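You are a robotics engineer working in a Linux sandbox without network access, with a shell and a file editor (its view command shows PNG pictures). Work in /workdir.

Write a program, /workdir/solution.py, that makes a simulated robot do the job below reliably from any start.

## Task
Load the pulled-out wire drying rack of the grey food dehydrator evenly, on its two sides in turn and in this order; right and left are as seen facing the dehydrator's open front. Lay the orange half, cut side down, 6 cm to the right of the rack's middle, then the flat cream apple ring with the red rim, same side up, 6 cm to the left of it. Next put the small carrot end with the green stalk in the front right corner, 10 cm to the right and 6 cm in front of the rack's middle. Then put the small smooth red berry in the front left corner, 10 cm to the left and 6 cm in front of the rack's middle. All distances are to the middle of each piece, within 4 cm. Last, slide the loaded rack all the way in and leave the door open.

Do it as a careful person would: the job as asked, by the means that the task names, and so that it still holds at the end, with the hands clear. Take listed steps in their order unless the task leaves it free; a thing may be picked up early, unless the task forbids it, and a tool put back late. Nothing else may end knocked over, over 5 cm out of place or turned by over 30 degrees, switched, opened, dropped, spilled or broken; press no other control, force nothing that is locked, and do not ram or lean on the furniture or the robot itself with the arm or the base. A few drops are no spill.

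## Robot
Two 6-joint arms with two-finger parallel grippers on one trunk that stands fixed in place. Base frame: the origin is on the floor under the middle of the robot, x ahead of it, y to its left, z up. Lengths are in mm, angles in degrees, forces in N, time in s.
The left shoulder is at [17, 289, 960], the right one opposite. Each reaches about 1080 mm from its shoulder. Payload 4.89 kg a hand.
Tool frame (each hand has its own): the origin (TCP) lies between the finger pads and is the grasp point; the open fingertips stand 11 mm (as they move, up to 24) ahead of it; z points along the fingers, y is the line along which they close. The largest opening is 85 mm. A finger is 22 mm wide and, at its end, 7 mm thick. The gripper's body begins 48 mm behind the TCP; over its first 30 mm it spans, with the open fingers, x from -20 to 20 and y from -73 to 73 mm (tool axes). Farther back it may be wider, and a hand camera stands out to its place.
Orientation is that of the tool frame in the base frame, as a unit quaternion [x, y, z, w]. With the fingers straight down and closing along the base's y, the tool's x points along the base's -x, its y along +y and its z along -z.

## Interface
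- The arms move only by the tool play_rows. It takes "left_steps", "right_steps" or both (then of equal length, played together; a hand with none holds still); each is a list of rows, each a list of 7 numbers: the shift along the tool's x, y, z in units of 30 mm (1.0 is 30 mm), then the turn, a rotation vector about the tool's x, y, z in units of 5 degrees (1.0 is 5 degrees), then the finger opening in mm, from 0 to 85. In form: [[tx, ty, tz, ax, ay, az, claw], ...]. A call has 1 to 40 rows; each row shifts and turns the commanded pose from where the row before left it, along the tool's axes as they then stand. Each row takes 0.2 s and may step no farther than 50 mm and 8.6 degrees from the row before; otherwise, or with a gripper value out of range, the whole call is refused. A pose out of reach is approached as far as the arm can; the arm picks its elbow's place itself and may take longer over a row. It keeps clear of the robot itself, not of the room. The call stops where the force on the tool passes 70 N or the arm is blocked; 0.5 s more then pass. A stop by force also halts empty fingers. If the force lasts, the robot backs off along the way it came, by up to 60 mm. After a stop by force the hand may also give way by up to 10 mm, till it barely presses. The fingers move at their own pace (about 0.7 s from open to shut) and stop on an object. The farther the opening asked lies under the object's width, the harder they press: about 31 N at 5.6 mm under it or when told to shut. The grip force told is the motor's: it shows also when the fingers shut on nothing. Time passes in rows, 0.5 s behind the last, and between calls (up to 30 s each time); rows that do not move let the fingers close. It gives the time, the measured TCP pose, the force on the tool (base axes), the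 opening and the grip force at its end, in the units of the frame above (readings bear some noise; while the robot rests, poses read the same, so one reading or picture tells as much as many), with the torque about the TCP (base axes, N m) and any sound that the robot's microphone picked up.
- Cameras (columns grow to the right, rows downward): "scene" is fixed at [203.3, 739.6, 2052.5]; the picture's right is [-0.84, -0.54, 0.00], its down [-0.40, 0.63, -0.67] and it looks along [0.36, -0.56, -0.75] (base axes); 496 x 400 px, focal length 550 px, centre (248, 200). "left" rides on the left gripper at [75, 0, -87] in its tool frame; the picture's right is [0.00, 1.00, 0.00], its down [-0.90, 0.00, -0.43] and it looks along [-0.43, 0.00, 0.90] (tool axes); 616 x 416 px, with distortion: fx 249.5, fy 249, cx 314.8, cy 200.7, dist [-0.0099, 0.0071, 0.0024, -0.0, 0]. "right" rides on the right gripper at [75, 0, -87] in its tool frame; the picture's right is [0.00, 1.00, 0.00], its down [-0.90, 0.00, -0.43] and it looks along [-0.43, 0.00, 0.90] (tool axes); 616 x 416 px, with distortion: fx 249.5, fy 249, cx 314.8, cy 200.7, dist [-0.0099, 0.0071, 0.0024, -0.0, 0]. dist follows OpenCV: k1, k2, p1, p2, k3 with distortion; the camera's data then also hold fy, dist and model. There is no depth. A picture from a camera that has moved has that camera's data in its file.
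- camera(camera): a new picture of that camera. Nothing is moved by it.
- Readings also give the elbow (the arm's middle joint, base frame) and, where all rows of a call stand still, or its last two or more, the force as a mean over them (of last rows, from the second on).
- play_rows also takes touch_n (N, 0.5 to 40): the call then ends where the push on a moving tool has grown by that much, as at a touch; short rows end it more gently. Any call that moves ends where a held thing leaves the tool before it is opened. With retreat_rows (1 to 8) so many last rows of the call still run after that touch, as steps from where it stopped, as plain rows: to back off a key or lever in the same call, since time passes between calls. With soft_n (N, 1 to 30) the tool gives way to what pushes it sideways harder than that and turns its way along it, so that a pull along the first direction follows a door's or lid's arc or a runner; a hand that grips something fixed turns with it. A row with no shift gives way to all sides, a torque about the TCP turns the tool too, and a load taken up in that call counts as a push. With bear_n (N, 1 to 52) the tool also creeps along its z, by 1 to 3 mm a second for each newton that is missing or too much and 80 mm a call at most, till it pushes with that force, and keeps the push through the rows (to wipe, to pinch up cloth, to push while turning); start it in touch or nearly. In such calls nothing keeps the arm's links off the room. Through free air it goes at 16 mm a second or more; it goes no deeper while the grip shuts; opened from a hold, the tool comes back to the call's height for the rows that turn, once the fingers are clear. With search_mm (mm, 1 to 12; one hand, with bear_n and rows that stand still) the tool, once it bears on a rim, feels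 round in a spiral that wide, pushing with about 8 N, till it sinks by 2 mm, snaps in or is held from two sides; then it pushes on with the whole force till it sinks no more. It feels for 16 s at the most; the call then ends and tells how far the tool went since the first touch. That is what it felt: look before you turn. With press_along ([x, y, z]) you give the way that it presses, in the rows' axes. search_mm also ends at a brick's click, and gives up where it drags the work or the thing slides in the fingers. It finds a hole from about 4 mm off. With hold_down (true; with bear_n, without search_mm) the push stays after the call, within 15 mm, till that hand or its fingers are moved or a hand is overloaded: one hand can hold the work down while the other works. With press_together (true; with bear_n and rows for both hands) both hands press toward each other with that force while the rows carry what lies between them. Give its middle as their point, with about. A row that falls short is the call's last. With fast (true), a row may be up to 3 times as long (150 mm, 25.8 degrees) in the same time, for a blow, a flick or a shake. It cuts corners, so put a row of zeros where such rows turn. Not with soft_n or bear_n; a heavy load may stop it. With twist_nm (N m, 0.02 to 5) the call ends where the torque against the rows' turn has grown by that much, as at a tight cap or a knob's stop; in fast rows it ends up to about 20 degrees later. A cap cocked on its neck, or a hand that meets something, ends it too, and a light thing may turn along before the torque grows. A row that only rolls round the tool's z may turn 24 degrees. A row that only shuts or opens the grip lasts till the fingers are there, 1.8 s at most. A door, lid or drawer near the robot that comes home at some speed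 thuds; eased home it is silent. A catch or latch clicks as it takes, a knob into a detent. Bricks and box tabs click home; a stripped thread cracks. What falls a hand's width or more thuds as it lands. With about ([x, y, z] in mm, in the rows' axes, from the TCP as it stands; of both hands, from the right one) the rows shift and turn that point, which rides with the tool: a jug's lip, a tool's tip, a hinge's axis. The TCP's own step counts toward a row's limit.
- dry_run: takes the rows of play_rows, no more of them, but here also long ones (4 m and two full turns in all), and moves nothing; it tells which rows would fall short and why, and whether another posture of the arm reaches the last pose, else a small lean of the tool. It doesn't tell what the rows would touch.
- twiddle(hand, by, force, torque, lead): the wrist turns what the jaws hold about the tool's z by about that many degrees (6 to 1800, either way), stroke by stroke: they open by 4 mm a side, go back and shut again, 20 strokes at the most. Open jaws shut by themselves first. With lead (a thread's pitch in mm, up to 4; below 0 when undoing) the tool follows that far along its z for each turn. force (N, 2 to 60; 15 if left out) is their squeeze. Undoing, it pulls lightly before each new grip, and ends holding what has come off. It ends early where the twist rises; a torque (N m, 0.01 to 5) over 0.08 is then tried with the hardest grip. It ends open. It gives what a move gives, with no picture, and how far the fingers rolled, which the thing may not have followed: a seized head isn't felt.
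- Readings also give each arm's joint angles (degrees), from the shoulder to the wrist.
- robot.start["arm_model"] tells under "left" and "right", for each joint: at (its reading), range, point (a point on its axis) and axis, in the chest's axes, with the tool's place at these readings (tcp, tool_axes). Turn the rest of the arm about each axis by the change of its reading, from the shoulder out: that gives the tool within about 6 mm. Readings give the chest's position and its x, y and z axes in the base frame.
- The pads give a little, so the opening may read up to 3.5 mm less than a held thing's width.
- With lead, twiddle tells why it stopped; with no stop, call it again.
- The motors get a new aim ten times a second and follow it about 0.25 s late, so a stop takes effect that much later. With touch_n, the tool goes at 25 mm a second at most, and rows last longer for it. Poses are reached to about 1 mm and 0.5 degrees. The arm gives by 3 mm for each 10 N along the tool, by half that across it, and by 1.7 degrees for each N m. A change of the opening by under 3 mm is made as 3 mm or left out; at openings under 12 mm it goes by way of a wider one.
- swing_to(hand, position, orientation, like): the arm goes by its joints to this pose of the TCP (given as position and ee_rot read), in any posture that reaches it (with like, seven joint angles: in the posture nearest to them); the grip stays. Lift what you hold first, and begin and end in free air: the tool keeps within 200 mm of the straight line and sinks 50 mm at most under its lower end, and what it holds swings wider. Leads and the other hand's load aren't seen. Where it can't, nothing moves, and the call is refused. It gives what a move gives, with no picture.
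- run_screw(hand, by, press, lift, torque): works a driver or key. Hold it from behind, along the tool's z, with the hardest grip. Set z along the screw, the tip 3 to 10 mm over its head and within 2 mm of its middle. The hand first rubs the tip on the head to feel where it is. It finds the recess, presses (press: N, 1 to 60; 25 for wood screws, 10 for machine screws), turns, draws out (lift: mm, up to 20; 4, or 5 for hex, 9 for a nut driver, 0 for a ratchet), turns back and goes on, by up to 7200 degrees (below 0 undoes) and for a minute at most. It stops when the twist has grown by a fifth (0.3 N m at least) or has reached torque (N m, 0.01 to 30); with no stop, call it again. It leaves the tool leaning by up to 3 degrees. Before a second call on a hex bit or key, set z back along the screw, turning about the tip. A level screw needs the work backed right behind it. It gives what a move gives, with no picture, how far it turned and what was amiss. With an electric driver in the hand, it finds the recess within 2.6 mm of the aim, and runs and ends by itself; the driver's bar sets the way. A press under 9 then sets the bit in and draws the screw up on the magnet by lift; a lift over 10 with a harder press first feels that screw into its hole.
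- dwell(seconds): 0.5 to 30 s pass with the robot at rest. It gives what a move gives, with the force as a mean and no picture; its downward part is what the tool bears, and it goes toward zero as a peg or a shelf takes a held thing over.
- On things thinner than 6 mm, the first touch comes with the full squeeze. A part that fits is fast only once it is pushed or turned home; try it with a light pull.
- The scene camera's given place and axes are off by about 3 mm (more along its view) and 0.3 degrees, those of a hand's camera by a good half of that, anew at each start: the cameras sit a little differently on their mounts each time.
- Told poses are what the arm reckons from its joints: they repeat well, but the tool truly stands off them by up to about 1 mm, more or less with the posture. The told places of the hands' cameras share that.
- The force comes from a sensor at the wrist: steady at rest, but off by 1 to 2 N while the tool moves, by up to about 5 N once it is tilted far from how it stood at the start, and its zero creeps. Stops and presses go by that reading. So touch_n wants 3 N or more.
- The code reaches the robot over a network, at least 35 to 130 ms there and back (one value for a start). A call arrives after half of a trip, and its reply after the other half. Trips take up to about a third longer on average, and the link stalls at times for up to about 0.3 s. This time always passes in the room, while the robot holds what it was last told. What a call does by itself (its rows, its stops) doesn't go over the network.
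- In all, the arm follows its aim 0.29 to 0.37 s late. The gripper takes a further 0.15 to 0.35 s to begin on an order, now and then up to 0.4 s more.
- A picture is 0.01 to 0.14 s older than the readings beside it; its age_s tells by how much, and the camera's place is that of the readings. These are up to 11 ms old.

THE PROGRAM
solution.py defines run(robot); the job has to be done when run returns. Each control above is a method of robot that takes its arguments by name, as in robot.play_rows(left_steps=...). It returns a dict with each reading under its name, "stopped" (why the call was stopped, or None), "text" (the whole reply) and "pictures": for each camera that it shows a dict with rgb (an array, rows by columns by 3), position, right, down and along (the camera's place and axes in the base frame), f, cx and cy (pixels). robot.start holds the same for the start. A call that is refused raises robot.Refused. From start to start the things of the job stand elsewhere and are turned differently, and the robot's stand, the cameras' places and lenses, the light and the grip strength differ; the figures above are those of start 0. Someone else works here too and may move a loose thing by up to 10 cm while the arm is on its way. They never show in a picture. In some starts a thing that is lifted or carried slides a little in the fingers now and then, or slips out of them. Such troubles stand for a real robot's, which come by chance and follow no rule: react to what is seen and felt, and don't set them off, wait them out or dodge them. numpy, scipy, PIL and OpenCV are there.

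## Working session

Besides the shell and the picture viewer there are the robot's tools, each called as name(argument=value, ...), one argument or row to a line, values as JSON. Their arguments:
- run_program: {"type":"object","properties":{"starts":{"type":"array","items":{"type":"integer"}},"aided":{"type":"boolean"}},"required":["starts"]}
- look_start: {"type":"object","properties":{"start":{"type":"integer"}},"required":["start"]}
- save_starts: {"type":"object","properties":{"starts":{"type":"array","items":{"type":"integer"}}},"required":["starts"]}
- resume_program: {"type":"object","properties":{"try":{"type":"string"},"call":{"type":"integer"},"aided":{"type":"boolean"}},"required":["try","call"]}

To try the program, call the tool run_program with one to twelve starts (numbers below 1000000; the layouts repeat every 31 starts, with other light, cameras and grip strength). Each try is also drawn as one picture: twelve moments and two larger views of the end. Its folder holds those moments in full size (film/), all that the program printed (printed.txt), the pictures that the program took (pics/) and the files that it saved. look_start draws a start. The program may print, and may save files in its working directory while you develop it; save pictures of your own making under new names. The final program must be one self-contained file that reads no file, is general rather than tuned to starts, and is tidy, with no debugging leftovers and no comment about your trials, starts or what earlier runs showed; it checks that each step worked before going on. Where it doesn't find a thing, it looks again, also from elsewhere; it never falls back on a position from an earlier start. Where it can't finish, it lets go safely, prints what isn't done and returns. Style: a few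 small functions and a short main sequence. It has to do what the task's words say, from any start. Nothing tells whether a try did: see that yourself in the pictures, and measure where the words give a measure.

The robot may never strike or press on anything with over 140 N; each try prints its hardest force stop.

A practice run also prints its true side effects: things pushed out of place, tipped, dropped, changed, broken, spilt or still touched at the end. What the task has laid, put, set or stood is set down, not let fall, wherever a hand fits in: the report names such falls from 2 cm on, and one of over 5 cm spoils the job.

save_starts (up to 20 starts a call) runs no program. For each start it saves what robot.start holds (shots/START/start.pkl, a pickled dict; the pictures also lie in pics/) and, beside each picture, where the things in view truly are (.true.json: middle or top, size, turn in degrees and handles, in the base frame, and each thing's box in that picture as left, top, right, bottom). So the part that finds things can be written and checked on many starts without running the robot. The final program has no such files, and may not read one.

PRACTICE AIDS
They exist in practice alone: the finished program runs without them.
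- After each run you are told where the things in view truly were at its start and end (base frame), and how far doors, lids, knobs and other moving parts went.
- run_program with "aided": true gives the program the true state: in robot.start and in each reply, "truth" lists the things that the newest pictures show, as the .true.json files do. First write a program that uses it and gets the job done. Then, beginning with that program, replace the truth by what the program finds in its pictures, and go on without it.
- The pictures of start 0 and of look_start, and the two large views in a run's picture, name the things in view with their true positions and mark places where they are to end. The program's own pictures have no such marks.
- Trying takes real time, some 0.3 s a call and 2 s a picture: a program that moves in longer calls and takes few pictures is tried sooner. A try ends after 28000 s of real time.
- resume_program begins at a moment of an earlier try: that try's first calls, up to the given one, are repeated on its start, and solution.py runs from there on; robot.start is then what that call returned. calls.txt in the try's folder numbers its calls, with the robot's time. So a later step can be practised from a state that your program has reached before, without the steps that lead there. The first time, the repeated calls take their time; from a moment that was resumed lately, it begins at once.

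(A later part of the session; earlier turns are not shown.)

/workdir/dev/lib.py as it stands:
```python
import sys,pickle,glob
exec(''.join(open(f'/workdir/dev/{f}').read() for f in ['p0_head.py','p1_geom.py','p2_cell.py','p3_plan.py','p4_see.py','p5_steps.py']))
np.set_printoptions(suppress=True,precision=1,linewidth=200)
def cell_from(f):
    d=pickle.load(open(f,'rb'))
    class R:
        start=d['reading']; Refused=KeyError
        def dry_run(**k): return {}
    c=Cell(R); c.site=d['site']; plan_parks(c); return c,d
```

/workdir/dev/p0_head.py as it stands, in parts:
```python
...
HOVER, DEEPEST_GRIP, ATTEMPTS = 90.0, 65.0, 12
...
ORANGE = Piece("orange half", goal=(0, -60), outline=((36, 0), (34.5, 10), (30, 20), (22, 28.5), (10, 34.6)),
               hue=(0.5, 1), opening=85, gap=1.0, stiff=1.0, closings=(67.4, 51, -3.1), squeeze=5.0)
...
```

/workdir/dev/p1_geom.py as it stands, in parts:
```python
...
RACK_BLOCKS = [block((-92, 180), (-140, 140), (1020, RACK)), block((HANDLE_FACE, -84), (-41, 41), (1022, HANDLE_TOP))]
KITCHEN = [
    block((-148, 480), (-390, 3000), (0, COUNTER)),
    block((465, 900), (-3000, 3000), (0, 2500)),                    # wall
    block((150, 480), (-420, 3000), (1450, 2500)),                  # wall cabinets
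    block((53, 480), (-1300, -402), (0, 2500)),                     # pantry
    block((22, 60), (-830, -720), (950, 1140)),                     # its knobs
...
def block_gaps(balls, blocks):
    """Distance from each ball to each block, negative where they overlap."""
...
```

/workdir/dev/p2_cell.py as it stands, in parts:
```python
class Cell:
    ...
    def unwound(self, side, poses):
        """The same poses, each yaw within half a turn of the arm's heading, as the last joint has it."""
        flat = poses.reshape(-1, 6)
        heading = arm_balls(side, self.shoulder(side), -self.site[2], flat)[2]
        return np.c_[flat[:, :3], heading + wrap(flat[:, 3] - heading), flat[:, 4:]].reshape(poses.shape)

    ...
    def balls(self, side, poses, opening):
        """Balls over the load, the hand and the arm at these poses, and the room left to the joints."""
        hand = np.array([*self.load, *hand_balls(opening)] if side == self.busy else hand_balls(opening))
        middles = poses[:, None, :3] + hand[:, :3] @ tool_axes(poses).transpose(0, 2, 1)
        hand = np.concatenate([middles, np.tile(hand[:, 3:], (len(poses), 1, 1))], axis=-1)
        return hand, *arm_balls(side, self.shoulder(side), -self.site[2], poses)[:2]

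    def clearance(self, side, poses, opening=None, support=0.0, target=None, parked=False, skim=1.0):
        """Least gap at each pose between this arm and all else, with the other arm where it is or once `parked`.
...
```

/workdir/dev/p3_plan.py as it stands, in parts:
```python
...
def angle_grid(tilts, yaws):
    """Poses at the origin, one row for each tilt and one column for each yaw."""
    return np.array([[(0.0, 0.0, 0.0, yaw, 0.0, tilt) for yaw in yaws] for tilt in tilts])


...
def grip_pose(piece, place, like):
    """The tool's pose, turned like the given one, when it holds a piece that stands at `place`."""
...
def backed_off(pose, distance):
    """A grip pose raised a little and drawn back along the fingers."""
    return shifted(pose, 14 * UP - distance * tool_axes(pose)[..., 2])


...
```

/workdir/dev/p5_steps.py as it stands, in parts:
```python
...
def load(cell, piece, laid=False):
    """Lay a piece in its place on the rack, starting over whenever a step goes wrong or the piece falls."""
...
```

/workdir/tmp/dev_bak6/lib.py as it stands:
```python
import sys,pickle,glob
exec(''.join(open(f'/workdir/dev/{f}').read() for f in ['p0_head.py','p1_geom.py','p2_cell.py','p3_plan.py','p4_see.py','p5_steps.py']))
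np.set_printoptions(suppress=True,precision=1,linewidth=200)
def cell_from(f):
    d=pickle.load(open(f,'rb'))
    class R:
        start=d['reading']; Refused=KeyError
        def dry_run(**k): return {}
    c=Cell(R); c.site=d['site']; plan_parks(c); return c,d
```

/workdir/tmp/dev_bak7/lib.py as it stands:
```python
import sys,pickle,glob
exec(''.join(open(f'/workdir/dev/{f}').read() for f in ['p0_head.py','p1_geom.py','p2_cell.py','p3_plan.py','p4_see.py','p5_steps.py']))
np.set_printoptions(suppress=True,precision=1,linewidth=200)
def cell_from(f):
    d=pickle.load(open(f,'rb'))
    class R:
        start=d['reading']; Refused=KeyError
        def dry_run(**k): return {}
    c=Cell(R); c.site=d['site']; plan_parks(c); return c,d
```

run_program(
  starts=[410,411,412,413,414,415,416,417,418,419],
)

```text
start 410: the program ran to its end; ended at 328 s after 174 calls; force stops 0; side effects: none; picture: runs/060_start410/film.png
truly, at the start (base frame, mm): orange half middle [907.0, -300.0, 932.0], turned -90.0 degrees; dehydrator middle rack top [700.0, -40.0, 1026.0], turned -90.0 degrees; apple ring middle [725.0, 382.0, 917.0], turned 81.0 degrees; carrot end middle [706.0, -343.0, 924.0], turned -89.0 degrees; frozen strawberry middle [651.0, 203.0, 927.0], turned 63.0 degrees; dehydrator middle tray middle [718.0, -40.0, 1024.0], slid to 170.0 (shut 0.0, open 170.0); dehydrator door middle [602.0, 183.0, 1041.0], turned to 115.0 degrees (shut 0.0, open 115.0); dehydrator dial middle [742.0, -150.0, 1196.0], turned to 0.0 degrees (shut 0.0, open 180.0)
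truly, at the end (base frame, mm): orange half middle [870.0, -101.0, 1044.0], turned -80.0 degrees; dehydrator middle rack top [870.0, -40.0, 1026.0], turned -90.0 degrees; apple ring middle [856.0, 17.0, 1029.0], turned 92.0 degrees; carrot end middle [810.0, -140.0, 1036.0], turned -79.0 degrees; frozen strawberry middle [810.0, 57.0, 1039.0], turned -84.0 degrees; dehydrator middle tray middle [888.0, -40.0, 1024.0], slid to 0.0 (shut 0.0, open 170.0); dehydrator door middle [602.0, 183.0, 1041.0], turned to 115.0 degrees (shut 0.0, open 115.0); dehydrator dial middle [742.0, -150.0, 1196.0], turned to 0.0 degrees (shut 0.0, open 180.0); dehydrator top tray middle [888.0, -40.0, 1094.0], slid to 0.0 (shut 0.0, open 170.0); dehydrator bottom tray middle [888.0, -40.0, 954.0], slid to 0.0 (shut 0.0, open 170.0); pot cabinet drawer middle [764.0, -120.0, 785.0], slid to 0.0 (shut 0.0, open 384.0); food dehydrator middle [906.0, -40.0, 1071.0], turned -90.0 degrees
truly, parts that move: dehydrator middle tray slides from 0 (shut) to 170 (open) mm: 170 at the start, -0 to 170 on the way, 0 at the end; dehydrator door turns from 0 (shut) to 115 (open) degrees: 115 at the start, 115 to 115 on the way, 115 at the end; dehydrator dial turns from 0 (shut) to 180 (open) degrees: 0 at the start, 0 to 0 on the way, 0 at the end; dehydrator top tray slides from 0 (shut) to 170 (open) mm: 0 at the start, 0 to 0 on the way, 0 at the end; egg cooker lid turns from 0 (shut) to 100 (open) degrees: -0 at the start, -0 to -0 on the way, -0 at the end; egg cooker button slides from 0 (shut) to 3 (open) mm: -0 at the start, -0 to -0 on the way, -0 at the end; dehydrator bottom tray slides from 0 (shut) to 170 (open) mm: 0 at the start, 0 to 0 on the way, 0 at the end; pot cabinet drawer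 slides from 0 (shut) to 384 (open) mm: 0 at the start, 0 to 0 on the way, 0 at the end

start 411: the program ran to its end; ended at 350 s after 202 calls; force stops 0; side effects: none; picture: runs/060_start411/film.png
truly, at the start (base frame, mm): orange half middle [862.0, -350.0, 932.0], turned -90.0 degrees; dehydrator middle rack top [750.0, -90.0, 1026.0], turned -90.0 degrees; apple ring middle [777.0, 286.0, 917.0], turned -1.0 degrees; carrot end middle [722.0, -387.0, 924.0], turned -150.0 degrees; frozen strawberry middle [707.0, 334.0, 927.0], turned 41.0 degrees; dehydrator middle tray middle [768.0, -90.0, 1024.0], slid to 170.0 (shut 0.0, open 170.0); dehydrator door middle [652.0, 133.0, 1041.0], turned to 115.0 degrees (shut 0.0, open 115.0); dehydrator dial middle [792.0, -200.0, 1196.0], turned to 0.0 degrees (shut 0.0, open 180.0)
truly, at the end (base frame, mm): orange half middle [922.0, -152.0, 1044.0], turned -126.0 degrees; apple ring middle [911.0, -32.0, 1029.0], turned 0.0 degrees; carrot end middle [862.0, -193.0, 1036.0], turned -150.0 degrees; frozen strawberry middle [865.0, 7.0, 1039.0], turned 33.0 degrees; dehydrator middle tray middle [938.0, -90.0, 1024.0], slid to 0.0 (shut 0.0, open 170.0); dehydrator door middle [652.0, 133.0, 1041.0], turned to 115.0 degrees (shut 0.0, open 115.0); dehydrator dial middle [792.0, -200.0, 1196.0], turned to 0.0 degrees (shut 0.0, open 180.0); dehydrator top tray middle [938.0, -90.0, 1094.0], slid to 0.0 (shut 0.0, open 170.0); dehydrator bottom tray middle [938.0, -90.0, 954.0], slid to 0.0 (shut 0.0, open 170.0); pot cabinet drawer middle [814.0, -170.0, 785.0], slid to 0.0 (shut 0.0, open 384.0); food dehydrator middle [956.0, -90.0, 1071.0], turned -90.0 degrees
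truly, parts that move: dehydrator middle tray slides from 0 (shut) to 170 (open) mm: 170 at the start, -0 to 170 on the way, 0 at the end; dehydrator door turns from 0 (shut) to 115 (open) degrees: 115 at the start, 115 to 115 on the way, 115 at the end; dehydrator dial turns from 0 (shut) to 180 (open) degrees: 0 at the start, 0 to 0 on the way, 0 at the end; dehydrator top tray slides from 0 (shut) to 170 (open) mm: 0 at the start, 0 to 0 on the way, 0 at the end; dehydrator bottom tray slides from 0 (shut) to 170 (open) mm: 0 at the start, 0 to 0 on the way, 0 at the end; pot cabinet drawer slides from 0 (shut) to 384 (open) mm: 0 at the start, 0 to 0 on the way, 0 at the end; dehydrator fan turns from 0 (shut) to 360 (open) degrees: -0 at the start, -0 to -0 on the way, -0 at the end; egg cooker button slides from 0 (shut) to 3 (open) mm: -0 at the start, -0 to -0 on the way, -0 at the end

start 412: the program ran to its end; ended at 372 s after 205 calls; force stops 0; side effects: none; picture: runs/060_start412/film.png
truly, at the start (base frame, mm): orange half middle [815.0, -152.0, 932.0], turned -172.0 degrees; dehydrator middle rack top [850.0, 10.0, 1026.0], turned -90.0 degrees; apple ring middle [828.0, 381.0, 917.0], turned -176.0 degrees; carrot end middle [856.0, -294.0, 924.0], turned 63.0 degrees; frozen strawberry middle [744.0, 333.0, 927.0], turned 24.0 degrees; dehydrator middle tray middle [868.0, 10.0, 1024.0], slid to 170.0 (shut 0.0, open 170.0); dehydrator door middle [752.0, 233.0, 1041.0], turned to 115.0 degrees (shut 0.0, open 115.0)
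truly, at the end (base frame, mm): orange half middle [1012.0, -48.0, 1044.0], turned -172.0 degrees; dehydrator middle rack top [1020.0, 10.0, 1026.0], turned -90.0 degrees; apple ring middle [1007.0, 72.0, 1029.0], turned -170.0 degrees; carrot end middle [961.0, -90.0, 1036.0], turned 73.0 degrees; frozen strawberry middle [963.0, 111.0, 1039.0], turned 93.0 degrees; dehydrator middle tray middle [1038.0, 10.0, 1024.0], slid to 0.0 (shut 0.0, open 170.0); dehydrator door middle [752.0, 233.0, 1041.0], turned to 115.0 degrees (shut 0.0, open 115.0); dehydrator dial middle [892.0, -100.0, 1196.0], turned to 0.0 degrees (shut 0.0, open 180.0); dehydrator top tray middle [1038.0, 10.0, 1094.0], slid to 0.0 (shut 0.0, open 170.0); dehydrator bottom tray middle [1038.0, 10.0, 954.0], slid to 0.0 (shut 0.0, open 170.0); pot cabinet drawer middle [914.0, -70.0, 785.0], slid to 0.0 (shut 0.0, open 384.0); food dehydrator middle [1056.0, 10.0, 1071.0], turned -90.0 degrees
truly, parts that move: dehydrator middle tray slides from 0 (shut) to 170 (open) mm: 170 at the start, -0 to 170 on the way, 0 at the end; dehydrator door turns from 0 (shut) to 115 (open) degrees: 115 at the start, 115 to 115 on the way, 115 at the end; dehydrator dial turns from 0 (shut) to 180 (open) degrees: 0 at the start, 0 to 0 on the way, 0 at the end; egg cooker lid turns from 0 (shut) to 100 (open) degrees: -0 at the start, -0 to -0 on the way, -0 at the end; egg cooker button slides from 0 (shut) to 3 (open) mm: -0 at the start, -0 to -0 on the way, -0 at the end; pot cabinet drawer slides from 0 (shut) to 384 (open) mm: 0 at the start, 0 to 0 on the way, 0 at the end; dehydrator bottom tray slides from 0 (shut) to 170 (open) mm: 0 at the start, 0 to 0 on the way, 0 at the end; dehydrator top tray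 slides from 0 (shut) to 170 (open) mm: 0 at the start, 0 to 0 on the way, 0 at the end
Trying the orange half again: it is not where it was
Trying the orange half again: it is not where it was
Trying the orange half again: it is not where it was

start 413: the program ran to its end; ended at 315 s after 166 calls; force stops 0; side effects: none; picture: runs/060_start413/film.png
truly, at the start (base frame, mm): orange half middle [839.0, -350.0, 932.0], turned -90.0 degrees; dehydrator middle rack top [750.0, -90.0, 1026.0], turned -90.0 degrees; apple ring middle [738.0, 335.0, 917.0], turned 15.0 degrees; carrot end middle [693.0, -414.0, 924.0], turned -161.0 degrees; frozen strawberry middle [700.0, 265.0, 927.0], turned -11.0 degrees; dehydrator middle tray middle [768.0, -90.0, 1024.0], slid to 170.0 (shut 0.0, open 170.0); dehydrator door middle [652.0, 133.0, 1041.0], turned to 115.0 degrees (shut 0.0, open 115.0); dehydrator dial middle [792.0, -200.0, 1196.0], turned to 0.0 degrees (shut 0.0, open 180.0)
truly, at the end (base frame, mm): orange half middle [922.0, -152.0, 1044.0], turned -110.0 degrees; apple ring middle [905.0, -31.0, 1029.0], turned -20.0 degrees; carrot end middle [861.0, -189.0, 1036.0], turned -150.0 degrees; frozen strawberry middle [858.0, 9.0, 1039.0], turned -21.0 degrees; dehydrator middle tray middle [938.0, -90.0, 1024.0], slid to 0.0 (shut 0.0, open 170.0); dehydrator door middle [652.0, 133.0, 1041.0], turned to 115.0 degrees (shut 0.0, open 115.0); dehydrator dial middle [792.0, -200.0, 1196.0], turned to 0.0 degrees (shut 0.0, open 180.0); dehydrator top tray middle [938.0, -90.0, 1094.0], slid to 0.0 (shut 0.0, open 170.0); dehydrator bottom tray middle [938.0, -90.0, 954.0], slid to 0.0 (shut 0.0, open 170.0); pot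 cabinet drawer middle [814.0, -170.0, 785.0], slid to 0.0 (shut 0.0, open 384.0); food dehydrator middle [956.0, -90.0, 1071.0], turned -90.0 degrees
truly, parts that move: dehydrator middle tray slides from 0 (shut) to 170 (open) mm: 170 at the start, -0 to 170 on the way, 0 at the end; dehydrator door turns from 0 (shut) to 115 (open) degrees: 115 at the start, 115 to 115 on the way, 115 at the end; dehydrator dial turns from 0 (shut) to 180 (open) degrees: 0 at the start, 0 to 0 on the way, 0 at the end; egg cooker lid turns from 0 (shut) to 100 (open) degrees: -0 at the start, -0 to -0 on the way, -0 at the end; egg cooker button slides from 0 (shut) to 3 (open) mm: -0 at the start, -0 to -0 on the way, -0 at the end; pot cabinet drawer slides from 0 (shut) to 384 (open) mm: 0 at the start, 0 to 0 on the way, 0 at the end; dehydrator top tray slides from 0 (shut) to 170 (open) mm: 0 at the start, 0 to 0 on the way, 0 at the end; dehydrator bottom tray slides from 0 (shut) to 170 (open) mm: 0 at the start, 0 to 0 on the way, 0 at the end
Trying the apple ring again: stopped in row 10 (left hand): the held thing left the tool; the commanded pose is now the measured one

start 414: the program ran to its end; ended at 414 s after 221 calls; force stops 0; side effects: none; picture: runs/060_start414/film.png
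truly, at the start (base frame, mm): orange half middle [1016.0, -200.0, 932.0], turned -90.0 degrees; dehydrator middle rack top [800.0, 60.0, 1026.0], turned -90.0 degrees; apple ring middle [778.0, 514.0, 917.0], turned -168.0 degrees; carrot end middle [817.0, -269.0, 924.0], turned -15.0 degrees; frozen strawberry middle [781.0, 318.0, 927.0], turned -111.0 degrees; dehydrator middle tray middle [818.0, 60.0, 1024.0], slid to 170.0 (shut 0.0, open 170.0); dehydrator door middle [702.0, 283.0, 1041.0], turned to 115.0 degrees (shut 0.0, open 115.0)
truly, at the end (base frame, mm): orange half middle [968.0, 1.0, 1044.0], turned -88.0 degrees; apple ring middle [968.0, 121.0, 1029.0], turned -158.0 degrees; carrot end middle [909.0, -36.0, 1036.0], turned -34.0 degrees; frozen strawberry middle [910.0, 161.0, 1039.0], turned -28.0 degrees; dehydrator middle tray middle [988.0, 60.0, 1024.0], slid to 0.0 (shut 0.0, open 170.0); dehydrator door middle [702.0, 283.0, 1041.0], turned to 115.0 degrees (shut 0.0, open 115.0); dehydrator dial middle [842.0, -50.0, 1196.0], turned to 0.0 degrees (shut 0.0, open 180.0); dehydrator top tray middle [988.0, 60.0, 1094.0], slid to 0.0 (shut 0.0, open 170.0); dehydrator bottom tray middle [988.0, 60.0, 954.0], slid to 0.0 (shut 0.0, open 170.0); pot cabinet drawer middle [864.0, -20.0, 785.0], slid to 0.0 (shut 0.0, open 384.0); food dehydrator middle [1006.0, 60.0, 1071.0], turned -90.0 degrees
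truly, parts that move: dehydrator middle tray slides from 0 (shut) to 170 (open) mm: 170 at the start, -0 to 170 on the way, 0 at the end; dehydrator door turns from 0 (shut) to 115 (open) degrees: 115 at the start, 115 to 115 on the way, 115 at the end; dehydrator dial turns from 0 (shut) to 180 (open) degrees: 0 at the start, 0 to 0 on the way, 0 at the end; egg cooker lid turns from 0 (shut) to 100 (open) degrees: -0 at the start, -0 to -0 on the way, -0 at the end; egg cooker button slides from 0 (shut) to 3 (open) mm: -0 at the start, -0 to -0 on the way, -0 at the end; dehydrator top tray slides from 0 (shut) to 170 (open) mm: 0 at the start, 0 to 0 on the way, 0 at the end; dehydrator bottom tray slides from 0 (shut) to 170 (open) mm: 0 at the start, 0 to 0 on the way, 0 at the end; pot cabinet drawer slides from 0 (shut) to 384 (open) mm: 0 at the start, 0 to 0 on the way, 0 at the end
Trying the orange half again: stopped in row 17 (right hand): the held thing left the tool; the commanded pose is now the measured one
Trying the orange half again: stopped in row 18 (right hand): the held thing left the tool; the commanded pose is now the measured one
Trying the apple ring again: stopped in row 13 (left hand): the held thing left the tool; the commanded pose is now the measured one

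start 415: the program ran to its end; ended at 76 s after 49 calls; force stops 0; side effects: none; picture: runs/060_start415/film.png
truly, at the start (base frame, mm): orange half middle [1054.0, -150.0, 932.0], turned -90.0 degrees; dehydrator middle rack top [850.0, 110.0, 1026.0], turned -90.0 degrees; apple ring middle [1004.0, 490.0, 917.0], turned -90.0 degrees; carrot end middle [776.0, -195.0, 924.0], turned 132.0 degrees; frozen strawberry middle [861.0, 416.0, 927.0], turned -66.0 degrees; dehydrator middle tray middle [868.0, 110.0, 1024.0], slid to 170.0 (shut 0.0, open 170.0)
truly, at the end (base frame, mm): orange half middle [1105.0, -200.0, 932.0], turned -93.0 degrees; dehydrator middle rack top [850.0, 110.0, 1026.0], turned -90.0 degrees; apple ring middle [1004.0, 490.0, 917.0], turned -90.0 degrees; carrot end middle [776.0, -195.0, 924.0], turned 132.0 degrees; frozen strawberry middle [861.0, 416.0, 927.0], turned -66.0 degrees; dehydrator middle tray middle [868.0, 110.0, 1024.0], slid to 170.0 (shut 0.0, open 170.0); food dehydrator cord middle [1269.0, -111.0, 963.0]; dehydrator bottom tray middle [1038.0, 110.0, 954.0], slid to 0.0 (shut 0.0, open 170.0); dehydrator top tray middle [1038.0, 110.0, 1094.0], slid to 0.0 (shut 0.0, open 170.0); dehydrator dial middle [892.0, 0.0, 1196.0], turned to 0.0 degrees (shut 0.0, open 180.0); pot cabinet drawer middle [914.0, 30.0, 785.0], slid to 0.0 (shut 0.0, open 384.0); food dehydrator plug middle [1325.0, -170.0, 1080.0], turned -90.0 degrees; food dehydrator middle [1056.0, 110.0, 1071.0], turned -90.0 degrees
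truly, parts that move: dehydrator middle tray slides from 0 (shut) to 170 (open) mm: 170 at the start, 170 to 170 on the way, 170 at the end; dehydrator dial turns from 0 (shut) to 180 (open) degrees: 0 at the start, 0 to 0 on the way, 0 at the end; dehydrator door turns from 0 (shut) to 115 (open) degrees: 115 at the start, 115 to 115 on the way, 115 at the end; egg cooker lid turns from 0 (shut) to 100 (open) degrees: -0 at the start, -0 to -0 on the way, -0 at the end; egg cooker button slides from 0 (shut) to 3 (open) mm: -0 at the start, -0 to -0 on the way, -0 at the end; dehydrator top tray slides from 0 (shut) to 170 (open) mm: 0 at the start, 0 to 0 on the way, 0 at the end; dehydrator bottom tray slides from 0 (shut) to 170 (open) mm: 0 at the start, 0 to 0 on the way, 0 at the end; pot cabinet drawer slides from 0 (shut) to 384 (open) mm: 0 at the start, 0 to 0 on the way, 0 at the end
Trying the orange half again: it is not where it was
Trying the orange half again: no hand can get at it
Trying the orange half again: no hand can get at it
Trying the orange half again: no hand can get at it
Trying the orange half again: no hand can get at it
Trying the orange half again: no hand can get at it
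Trying the orange half again: no hand can get at it
Trying the orange half again: no hand can get at it
Trying the orange half again: no hand can get at it
Trying the orange half again: no hand can get at it
Trying the orange half again: no hand can get at it
Trying the orange half again: no hand can get at it
Stopped: the orange half is not in its place. Not done: lay the orange half, lay the apple ring, lay the carrot end, lay the berry, check the loaded rack, slide the rack in.

start 416: the program ran to its end; ended at 469 s after 268 calls; force stops 0; side effects: none; picture: runs/060_start416/film.png
truly, at the start (base frame, mm): orange half middle [914.0, -300.0, 932.0], turned -90.0 degrees; dehydrator middle rack top [800.0, -40.0, 1026.0], turned -90.0 degrees; apple ring middle [706.0, 364.0, 917.0], turned 93.0 degrees; carrot end middle [753.0, -364.0, 924.0], turned 129.0 degrees; frozen strawberry middle [818.0, 224.0, 927.0], turned -157.0 degrees; dehydrator middle tray middle [818.0, -40.0, 1024.0], slid to 170.0 (shut 0.0, open 170.0); dehydrator door middle [702.0, 183.0, 1041.0], turned to 115.0 degrees (shut 0.0, open 115.0)
truly, at the end (base frame, mm): orange half middle [972.0, -103.0, 1044.0], turned -134.0 degrees; dehydrator middle rack top [970.0, -40.0, 1026.0], turned -90.0 degrees; apple ring middle [970.0, 18.0, 1029.0], turned 114.0 degrees; carrot end middle [910.0, -142.0, 1036.0], turned 129.0 degrees; frozen strawberry middle [918.0, 56.0, 1039.0], turned -83.0 degrees; dehydrator middle tray middle [988.0, -40.0, 1024.0], slid to 0.0 (shut 0.0, open 170.0); dehydrator door middle [702.0, 183.0, 1041.0], turned to 115.0 degrees (shut 0.0, open 115.0); dehydrator dial middle [842.0, -150.0, 1196.0], turned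 to 0.0 degrees (shut 0.0, open 180.0); dehydrator top tray middle [988.0, -40.0, 1094.0], slid to 0.0 (shut 0.0, open 170.0); dehydrator bottom tray middle [988.0, -40.0, 954.0], slid to 0.0 (shut 0.0, open 170.0); pot cabinet drawer middle [864.0, -120.0, 785.0], slid to 0.0 (shut 0.0, open 384.0); food dehydrator middle [1006.0, -40.0, 1071.0], turned -90.0 degrees
truly, parts that move: dehydrator middle tray slides from 0 (shut) to 170 (open) mm: 170 at the start, -0 to 170 on the way, 0 at the end; dehydrator door turns from 0 (shut) to 115 (open) degrees: 115 at the start, 115 to 115 on the way, 115 at the end; dehydrator dial turns from 0 (shut) to 180 (open) degrees: 0 at the start, 0 to 0 on the way, 0 at the end; egg cooker lid turns from 0 (shut) to 100 (open) degrees: -0 at the start, -0 to -0 on the way, -0 at the end; egg cooker button slides from 0 (shut) to 3 (open) mm: -0 at the start, -0 to -0 on the way, -0 at the end; dehydrator top tray slides from 0 (shut) to 170 (open) mm: 0 at the start, 0 to 0 on the way, 0 at the end; pot cabinet drawer slides from 0 (shut) to 384 (open) mm: 0 at the start, 0 to 0 on the way, 0 at the end; dehydrator bottom tray slides from 0 (shut) to 170 (open) mm: 0 at the start, 0 to 0 on the way, 0 at the end
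Trying the orange half again: stopped in row 20 (right hand): the held thing left the tool; the commanded pose is now the measured one
Trying the apple ring again: stopped in row 26 (left hand): the held thing left the tool; the commanded pose is now the measured one
Trying the apple ring again: stopped in row 10 (right hand): the held thing left the tool; the commanded pose is now the measured one

start 417: the program ran to its end; ended at 409 s after 242 calls; force stops 0; side effects: none; picture: runs/060_start417/film.png
truly, at the start (base frame, mm): orange half middle [901.0, -350.0, 932.0], turned -90.0 degrees; dehydrator middle rack top [750.0, -90.0, 1026.0], turned -90.0 degrees; apple ring middle [776.0, 286.0, 917.0], turned -94.0 degrees; carrot end middle [712.0, -413.0, 924.0], turned 96.0 degrees; frozen strawberry middle [691.0, 390.0, 927.0], turned -148.0 degrees; dehydrator middle tray middle [768.0, -90.0, 1024.0], slid to 170.0 (shut 0.0, open 170.0); dehydrator dial middle [792.0, -200.0, 1196.0], turned to 0.0 degrees (shut 0.0, open 180.0); dehydrator door middle [652.0, 133.0, 1041.0], turned to 115.0 degrees (shut 0.0, open 115.0)
truly, at the end (base frame, mm): orange half middle [921.0, -153.0, 1044.0], turned -126.0 degrees; apple ring middle [910.0, -33.0, 1029.0], turned -78.0 degrees; carrot end middle [862.0, -193.0, 1036.0], turned 106.0 degrees; frozen strawberry middle [861.0, 8.0, 1038.0], turned -159.0 degrees; dehydrator middle tray middle [938.0, -90.0, 1024.0], slid to 0.0 (shut 0.0, open 170.0); dehydrator door middle [652.0, 133.0, 1041.0], turned to 115.0 degrees (shut 0.0, open 115.0); dehydrator dial middle [792.0, -200.0, 1196.0], turned to 0.0 degrees (shut 0.0, open 180.0); dehydrator top tray middle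 [938.0, -90.0, 1094.0], slid to 0.0 (shut 0.0, open 170.0); dehydrator bottom tray middle [938.0, -90.0, 954.0], slid to 0.0 (shut 0.0, open 170.0); pot cabinet drawer middle [814.0, -170.0, 785.0], slid to 0.0 (shut 0.0, open 384.0); food dehydrator middle [956.0, -90.0, 1071.0], turned -90.0 degrees
truly, parts that move: dehydrator middle tray slides from 0 (shut) to 170 (open) mm: 170 at the start, -0 to 170 on the way, 0 at the end; dehydrator dial turns from 0 (shut) to 180 (open) degrees: 0 at the start, 0 to 0 on the way, 0 at the end; dehydrator door turns from 0 (shut) to 115 (open) degrees: 115 at the start, 115 to 115 on the way, 115 at the end; dehydrator top tray slides from 0 (shut) to 170 (open) mm: 0 at the start, 0 to 0 on the way, 0 at the end; dehydrator bottom tray slides from 0 (shut) to 170 (open) mm: 0 at the start, 0 to 0 on the way, 0 at the end; pot cabinet drawer slides from 0 (shut) to 384 (open) mm: 0 at the start, 0 to 0 on the way, 0 at the end; dehydrator fan turns from 0 (shut) to 360 (open) degrees: -0 at the start, -0 to -0 on the way, 0 at the end; egg cooker button slides from 0 (shut) to 3 (open) mm: -0 at the start, -0 to -0 on the way, -0 at the end
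Trying the berry again: it slipped out on the way

start 418: the program ran to its end; ended at 349 s after 186 calls; force stops 0; side effects: none; picture: runs/060_start418/film.png
truly, at the start (base frame, mm): orange half middle [819.0, -369.0, 932.0], turned -175.0 degrees; dehydrator middle rack top [800.0, -40.0, 1026.0], turned -90.0 degrees; apple ring middle [695.0, 410.0, 917.0], turned 91.0 degrees; carrot end middle [795.0, -282.0, 924.0], turned 169.0 degrees; frozen strawberry middle [776.0, 282.0, 927.0], turned 91.0 degrees; dehydrator middle tray middle [818.0, -40.0, 1024.0], slid to 170.0 (shut 0.0, open 170.0); dehydrator door middle [702.0, 183.0, 1041.0], turned to 115.0 degrees (shut 0.0, open 115.0); dehydrator dial middle [842.0, -150.0, 1196.0], turned to 0.0 degrees (shut 0.0, open 180.0)
truly, at the end (base frame, mm): orange half middle [972.0, -103.0, 1044.0], turned -151.0 degrees; apple ring middle [957.0, 15.0, 1029.0], turned 101.0 degrees; carrot end middle [912.0, -142.0, 1036.0], turned 179.0 degrees; frozen strawberry middle [913.0, 55.0, 1039.0], turned 105.0 degrees; dehydrator middle tray middle [988.0, -40.0, 1024.0], slid to 0.0 (shut 0.0, open 170.0); dehydrator door middle [702.0, 183.0, 1041.0], turned to 115.0 degrees (shut 0.0, open 115.0); dehydrator dial middle [842.0, -150.0, 1196.0], turned to 0.0 degrees (shut 0.0, open 180.0); dehydrator top tray middle [988.0, -40.0, 1094.0], slid to 0.0 (shut 0.0, open 170.0); dehydrator bottom tray middle [988.0, -40.0, 954.0], slid to 0.0 (shut 0.0, open 170.0); pot cabinet drawer middle [864.0, -120.0, 785.0], slid to 0.0 (shut 0.0, open 384.0); food dehydrator middle [1006.0, -40.0, 1071.0], turned -90.0 degrees
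truly, parts that move: dehydrator middle tray slides from 0 (shut) to 170 (open) mm: 170 at the start, -0 to 170 on the way, 0 at the end; dehydrator door turns from 0 (shut) to 115 (open) degrees: 115 at the start, 115 to 115 on the way, 115 at the end; dehydrator dial turns from 0 (shut) to 180 (open) degrees: 0 at the start, 0 to 0 on the way, 0 at the end; dehydrator top tray slides from 0 (shut) to 170 (open) mm: 0 at the start, 0 to 0 on the way, 0 at the end; egg cooker lid turns from 0 (shut) to 100 (open) degrees: -0 at the start, -0 to -0 on the way, -0 at the end; egg cooker button slides from 0 (shut) to 3 (open) mm: -0 at the start, -0 to -0 on the way, -0 at the end; pot cabinet drawer slides from 0 (shut) to 384 (open) mm: 0 at the start, 0 to 0 on the way, 0 at the end; dehydrator bottom tray slides from 0 (shut) to 170 (open) mm: 0 at the start, 0 to 0 on the way, 0 at the end
Trying the apple ring again: it is not where it was

start 419: the program ran to its end; ended at 347 s after 203 calls; force stops 0; side effects: none; picture: runs/060_start419/film.png
truly, at the start (base frame, mm): orange half middle [800.0, -435.0, 932.0], turned -90.0 degrees; dehydrator middle rack top [750.0, -140.0, 1026.0], turned -90.0 degrees; apple ring middle [775.0, 127.0, 917.0], turned -177.0 degrees; carrot end middle [700.0, -497.0, 924.0], turned 24.0 degrees; frozen strawberry middle [626.0, 247.0, 927.0], turned -102.0 degrees; dehydrator middle tray middle [768.0, -140.0, 1024.0], slid to 170.0 (shut 0.0, open 170.0); dehydrator door middle [652.0, 83.0, 1041.0], turned to 115.0 degrees (shut 0.0, open 115.0)
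truly, at the end (base frame, mm): orange half middle [921.0, -201.0, 1044.0], turned -90.0 degrees; apple ring middle [906.0, -81.0, 1029.0], turned -122.0 degrees; carrot end middle [859.0, -242.0, 1036.0], turned 33.0 degrees; frozen strawberry middle [865.0, -46.0, 1039.0], turned -113.0 degrees; dehydrator middle tray middle [938.0, -140.0, 1024.0], slid to 0.0 (shut 0.0, open 170.0); dehydrator door middle [652.0, 83.0, 1041.0], turned to 115.0 degrees (shut 0.0, open 115.0); dehydrator dial middle [792.0, -250.0, 1196.0], turned to 0.0 degrees (shut 0.0, open 180.0); dehydrator top tray middle [938.0, -140.0, 1094.0], slid to 0.0 (shut 0.0, open 170.0); dehydrator bottom tray middle [938.0, -140.0, 954.0], slid to 0.0 (shut 0.0, open 170.0); pot cabinet drawer middle [814.0, -220.0, 785.0], slid to 0.0 (shut 0.0, open 384.0); food dehydrator middle [956.0, -140.0, 1071.0], turned -90.0 degrees
truly, parts that move: dehydrator middle tray slides from 0 (shut) to 170 (open) mm: 170 at the start, -0 to 170 on the way, 0 at the end; dehydrator door turns from 0 (shut) to 115 (open) degrees: 115 at the start, 115 to 115 on the way, 115 at the end; dehydrator dial turns from 0 (shut) to 180 (open) degrees: 0 at the start, 0 to 0 on the way, 0 at the end; dehydrator top tray slides from 0 (shut) to 170 (open) mm: 0 at the start, 0 to 0 on the way, 0 at the end; egg cooker lid turns from 0 (shut) to 100 (open) degrees: -0 at the start, -0 to -0 on the way, -0 at the end; egg cooker button slides from 0 (shut) to 3 (open) mm: -0 at the start, -0 to -0 on the way, -0 at the end; pot cabinet drawer slides from 0 (shut) to 384 (open) mm: 0 at the start, 0 to 0 on the way, 0 at the end; dehydrator bottom tray slides from 0 (shut) to 170 (open) mm: 0 at the start, 0 to 0 on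 the way, 0 at the end
```

```bash
cd /workdir && sed -n '148,177p' runs/059_start407/calls.txt | tr '\n' ';'; echo; ls -v runs/059_start407/pics/*.png | xargs -n1 basename | tr '\n' ' '; echo; sed -n '150,172p' runs/059_start406/calls.txt | tr '\n' ';'; echo; ls -v runs/060_start415/pics/*.png runs/060_start412/pics/*.png | xargs -n1 basename | tr '\n' ' '; cmp solution.py runs/060_start415/solution.py && echo same
```

```text
148 248.9 s dwell;149 250.0 s dwell;150 251.0 s dwell;151 252.8 s play_rows;152 255.5 s play_rows;153 256.9 s play_rows;154 257.0 s camera;155 259.5 s dry_run;156 266.0 s play_rows;157 266.1 s dry_run;158 270.6 s play_rows;159 270.7 s camera;160 273.8 s play_rows;161 273.9 s dry_run;162 276.3 s play_rows;163 280.5 s play_rows;164 285.0 s play_rows;165 285.9 s play_rows;166 288.9 s play_rows;167 291.5 s play_rows;168 294.0 s play_rows;169 294.0 s camera;170 296.8 s play_rows;171 299.4 s dry_run;172 303.0 s play_rows;173 304.8 s play_rows;174 313.5 s play_rows;175 317.1 s play_rows;176 323.0 s play_rows;177 326.2 s play_rows;
000_left.png 000_right.png 000_scene.png 001_scene.png 002_left.png 003_right.png 009_right.png 015_left.png 023_right.png 026_right.png 055_right.png 062_left.png 065_left.png 095_left.png 102_right.png 105_right.png 131_right.png 138_left.png 141_left.png 185_left.png 191_right.png 202_right.png 
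150 261.0 s play_rows;151 262.8 s play_rows;152 265.7 s play_rows;153 266.7 s dwell;154 267.8 s dwell;155 268.9 s dwell;156 271.4 s play_rows;157 274.1 s play_rows;158 275.7 s play_rows;159 275.8 s camera;160 278.6 s dry_run;161 285.5 s play_rows;162 285.6 s dry_run;163 290.3 s play_rows;164 290.4 s camera;165 293.0 s play_rows;166 293.0 s dry_run;167 295.6 s play_rows;168 297.5 s play_rows;169 306.2 s play_rows;170 309.9 s play_rows;171 315.7 s play_rows;172 319.1 s play_rows;
000_left.png 000_right.png 000_scene.png 001_scene.png 002_left.png 003_right.png 009_left.png 013_left.png 016_left.png 024_right.png 033_right.png 040_right.png 042_right.png 052_left.png 058_left.png 060_left.png 089_left.png 095_left.png 097_left.png 131_left.png 138_right.png 140_right.png 166_right.png 173_left.png 175_left.png 229_left.png 232_left.png 000_left.png 000_right.png 000_scene.png 001_scene.png 002_left.png 003_right.png 009_left.png 013_left.png 016_left.png 022_right.png 027_right.png 030_right.png same
```

View /workdir/runs/060_start415/film.png

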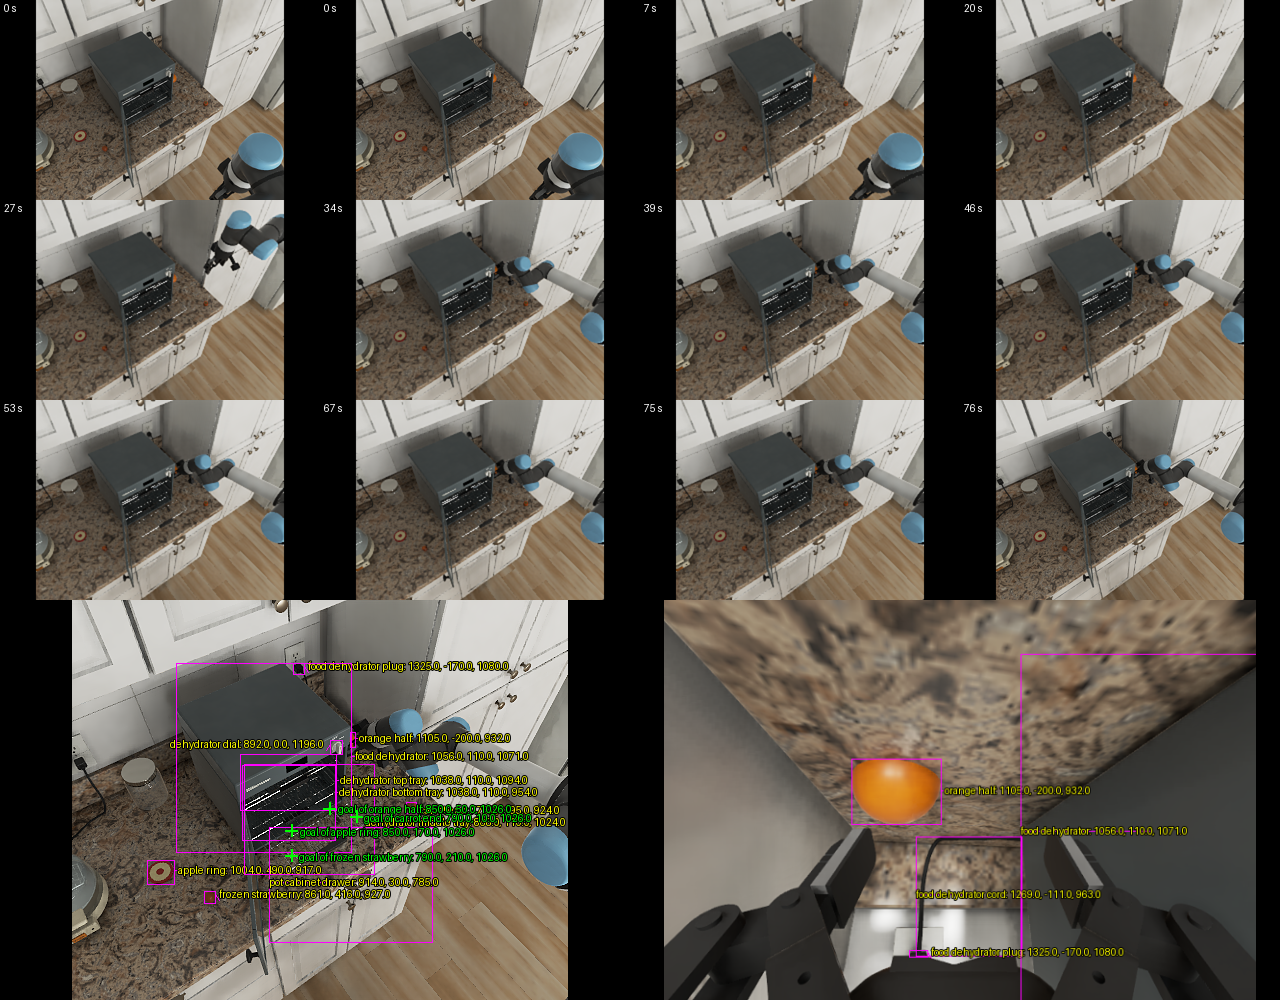

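```bash
cd /workdir && python - <<'E'
import cv2,numpy as np
T=[]
for r,fs in (('059_start407',['095_left','131_right','185_left','191_right']),('060_start412',['016_left','024_right','033_right','040_right']),('060_start412',['042_right','052_left','058_left','060_left'])):
    row=[]
    for f in fs:
        im=cv2.resize(cv2.imread(f'runs/{r}/pics/{f}.png'),None,fx=.62,fy=.62,interpolation=cv2.INTER_AREA); cv2.putText(im,r[-3:]+' '+f,(4,16),0,.5,(0,255,255),1); row.append(im)
    T.append(np.hstack(row))
cv2.imwrite('tmp/m.png',np.vstack(T))
E
cd dev && cat > t_far.py <<'E'
from lib import *
c,d=cell_from('../runs/056_start12/p010.pkl'); c.busy='right'; print(c.site)
for y in (-215,-240,-260,-280,-300,-310,-320,-335):
    row=[]
    for x in (150,200,230,255,280,300):
        place=np.array([x,y,914.]); c.places={ORANGE:place}
        poses=c.unwound('right',grip_pose(ORANGE,place,angle_grid(range(-65,56,5),range(-180,180,5))))
        way=np.stack([poses]+[backed_off(poses,k) for k in (0,30,60,HOVER)])
        g=c.clearance('right',way,85,914,ORANGE,parked=True).min(axis=0); k=g.argmax(); p=poses.reshape(-1,6)[k]
        row.append('%4.0f(%4d,%3d)'%(g.max(),p[3],p[5]))
    print(y,*row)
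E
python t_far.py
```

```text
[848.9 108.7  -0.1]
-215   12(-135,-55)    6(-145,-55)   -7(-155,-60)  -21(-170,-60)  -76(-160,-65) -134(-160,-65)
-240   30(-145,-40)   18(-150,-55)   -2( 180,-55)  -14( 180,-60)  -55(-165,-65) -113(-165,-65)
-260   30(  15, 35)   16(-155,-50)    2( 175,-55)  -14( 175,-60)  -40(-165,-65)  -98(-165,-65)
-280   32(   9, 30)   19( 170,-50)    4( 165,-55)  -14(-170,-60)  -36(-170,-65)  -84(-165,-65)
-300   35( 160,-35)   20( 164,-50)    1( 175,-55)  -12(-165,-60)  -33(-170,-65)  -71(-165,-65)
-310   33( 155,-40)   20( 165,-50)    1( 170,-55)  -11(-170,-60)  -32(-170,-65)  -65(-165,-65)
-320   30( 149,-45)   19( 155,-55)    3( 170,-55)  -13( 180,-60)  -31(-165,-65)  -59(-165,-65)
-335   21( 139,-50)   15( 150,-55)   -0( 165,-55)  -11( 175,-60)  -31(-175,-60)  -51(-170,-65)
```

View /workdir/tmp/m.png

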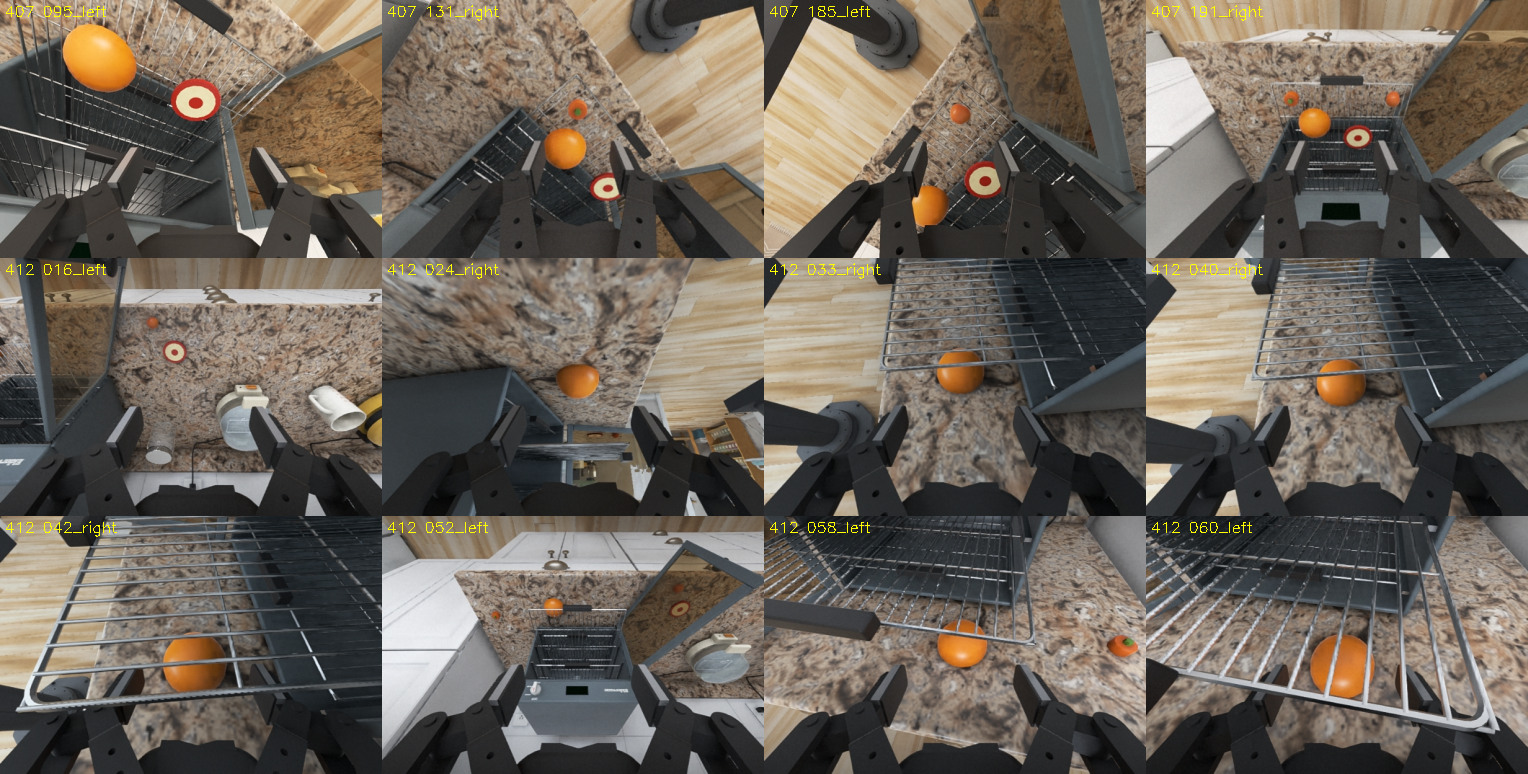

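```bash
cd /workdir/dev && cat > t_far2.py <<'E'
from lib import *
c,d=cell_from('../runs/056_start12/p010.pkl'); c.busy='right'
names='counter wall cabinets pantry knobs fridge Rwall Lwall head toprack tophandle lower dial door knob back egg egg2 far rack handle'.split()
place=np.array([255,-310,914.]); c.places={}
for tilt in (-45,-55,-60,-65,-70):
  for yaw in (140,150,160,170,180,190):
    p=c.unwound('right',grip_pose(ORANGE,place,np.array([[0,0,0,yaw,0,tilt]],float)))
    hand,arm,room=c.balls('right',p,85); B=np.concatenate([hand,arm],1)[0][:-6]; g=block_gaps(B,KITCHEN+RACK_BLOCKS); g[:4,0]=99
    o=np.argsort(g.min(0))[:3]
    print(tilt,yaw,'room %.0f'%room[0],*['%s:%.0f(b%d)'%(names[j],g[:,j].min(),g[:,j].argmin()) for j in o])
E
python t_far2.py; python - <<'E'
import glob,json
for s in range(31):
    T={}
    for f in glob.glob(f'/workdir/shots/*/pics/*.true.json'):
        if int(f.split('/')[3])%31==s:
            for t in json.load(open(f)) if isinstance(json.load(open(f)),list) else json.load(open(f)).get('things',[]): T[t['name']]=t
    try:
        o=T['orange half']['centre']; r=T['dehydrator middle tray']['centre']; print(s,(int(o[0]-r[0]+18),int(o[1]-r[1])),int(r[0]-18),end=' | ')
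    except Exception as e: print(s,'?',end=' | ')
E
```

```text
-45 140 room -69 Rwall:-14(b16) toprack:-14(b16) pantry:-0(b22)
-45 150 room -49 pantry:-23(b22) Rwall:12(b16) toprack:12(b16)
-45 160 room -31 pantry:-41(b22) counter:30(b4) Rwall:40(b16)
-45 170 room -18 pantry:-37(b22) counter:30(b4) Rwall:66(b7)
-45 180 room -9 pantry:-32(b22) counter:30(b4) Rwall:72(b5)
-45 190 room -3 pantry:-30(b22) counter:30(b4) Rwall:79(b5)
-55 140 room -60 Rwall:-33(b16) toprack:-28(b16) lower:-16(b17)
-55 150 room -38 pantry:-5(b22) Rwall:-3(b16) toprack:-1(b16)
-55 160 room -18 pantry:-24(b22) counter:13(b25) Rwall:30(b16)
-55 170 room 4 pantry:-23(b22) counter:16(b19) Rwall:64(b7)
-55 180 room -4 pantry:-17(b22) counter:15(b19) Rwall:72(b5)
-55 190 room -3 pantry:-14(b22) counter:15(b19) Rwall:80(b5)
-60 140 room -59 Rwall:-41(b16) lower:-30(b17) toprack:-14(b16)
-60 150 room -36 Rwall:-10(b16) counter:-6(b26) lower:0(b17)
-60 160 room -15 pantry:-18(b22) counter:-8(b24) Rwall:26(b16)
-60 170 room 2 pantry:-19(b22) counter:-7(b19) Rwall:64(b7)
-60 180 room -4 pantry:-12(b22) counter:-8(b19) Rwall:72(b5)
-60 190 room -4 pantry:-9(b22) counter:-8(b19) Rwall:81(b5)
-65 140 room -62 Rwall:-48(b16) lower:-38(b17) rack:-24(b16)
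-65 150 room -37 counter:-27(b22) Rwall:-15(b16) lower:-11(b16)
-65 160 room -15 counter:-31(b22) pantry:-14(b22) Rwall:24(b16)
-65 170 room 1 counter:-31(b19) pantry:-17(b22) Rwall:63(b7)
-65 180 room -4 counter:-32(b19) pantry:-10(b22) Rwall:72(b5)
-65 190 room -4 counter:-32(b19) pantry:-7(b22) Rwall:81(b5)
-70 140 room -68 Rwall:-54(b16) lower:-51(b16) counter:-48(b22)
-70 150 room -42 counter:-53(b22) Rwall:-19(b16) lower:-19(b16)
-70 160 room -18 counter:-56(b22) pantry:-11(b22) Rwall:23(b16)
-70 170 room -0 counter:-55(b19) pantry:-17(b22) Rwall:62(b7)
-70 180 room -5 counter:-55(b19) pantry:-9(b22) Rwall:72(b5)
-70 190 room -5 counter:-55(b19) pantry:-6(b22) Rwall:82(b5)
0 (136, -260) 750 | 1 (143, -260) 750 | 2 (154, -260) 700 | 3 (-82, -214) 750 | 4 (11, -327) 700 | 5 (221, -260) 800 | 6 (50, -324) 750 | 7 (207, -260) 700 | 8 (112, -260) 750 | 9 (-35, -162) 850 | 10 (89, -260) 750 | 11 (216, -260) 800 | 12 (204, -260) 850 | 13 (114, -260) 800 | 14 (151, -260) 750 | 15 (19, -329) 800 | 16 (50, -295) 750 | 17 (223, -260) 700 | 18 (227, -260) 800 | 19 (184, -260) 800 | 20 (31, -219) 800 | 21 (-297, -151) 497 | 22 (172, -260) 750 | 23 (125, -260) 750 | 24 (-75, -245) 700 | 25 (50, -309) 700 | 26 (194, -260) 750 | 27 (128, -260) 750 | 28 (192, -260) 700 | 29 (203, -260) 700 | 30 (-39, -212) 800 | 
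```

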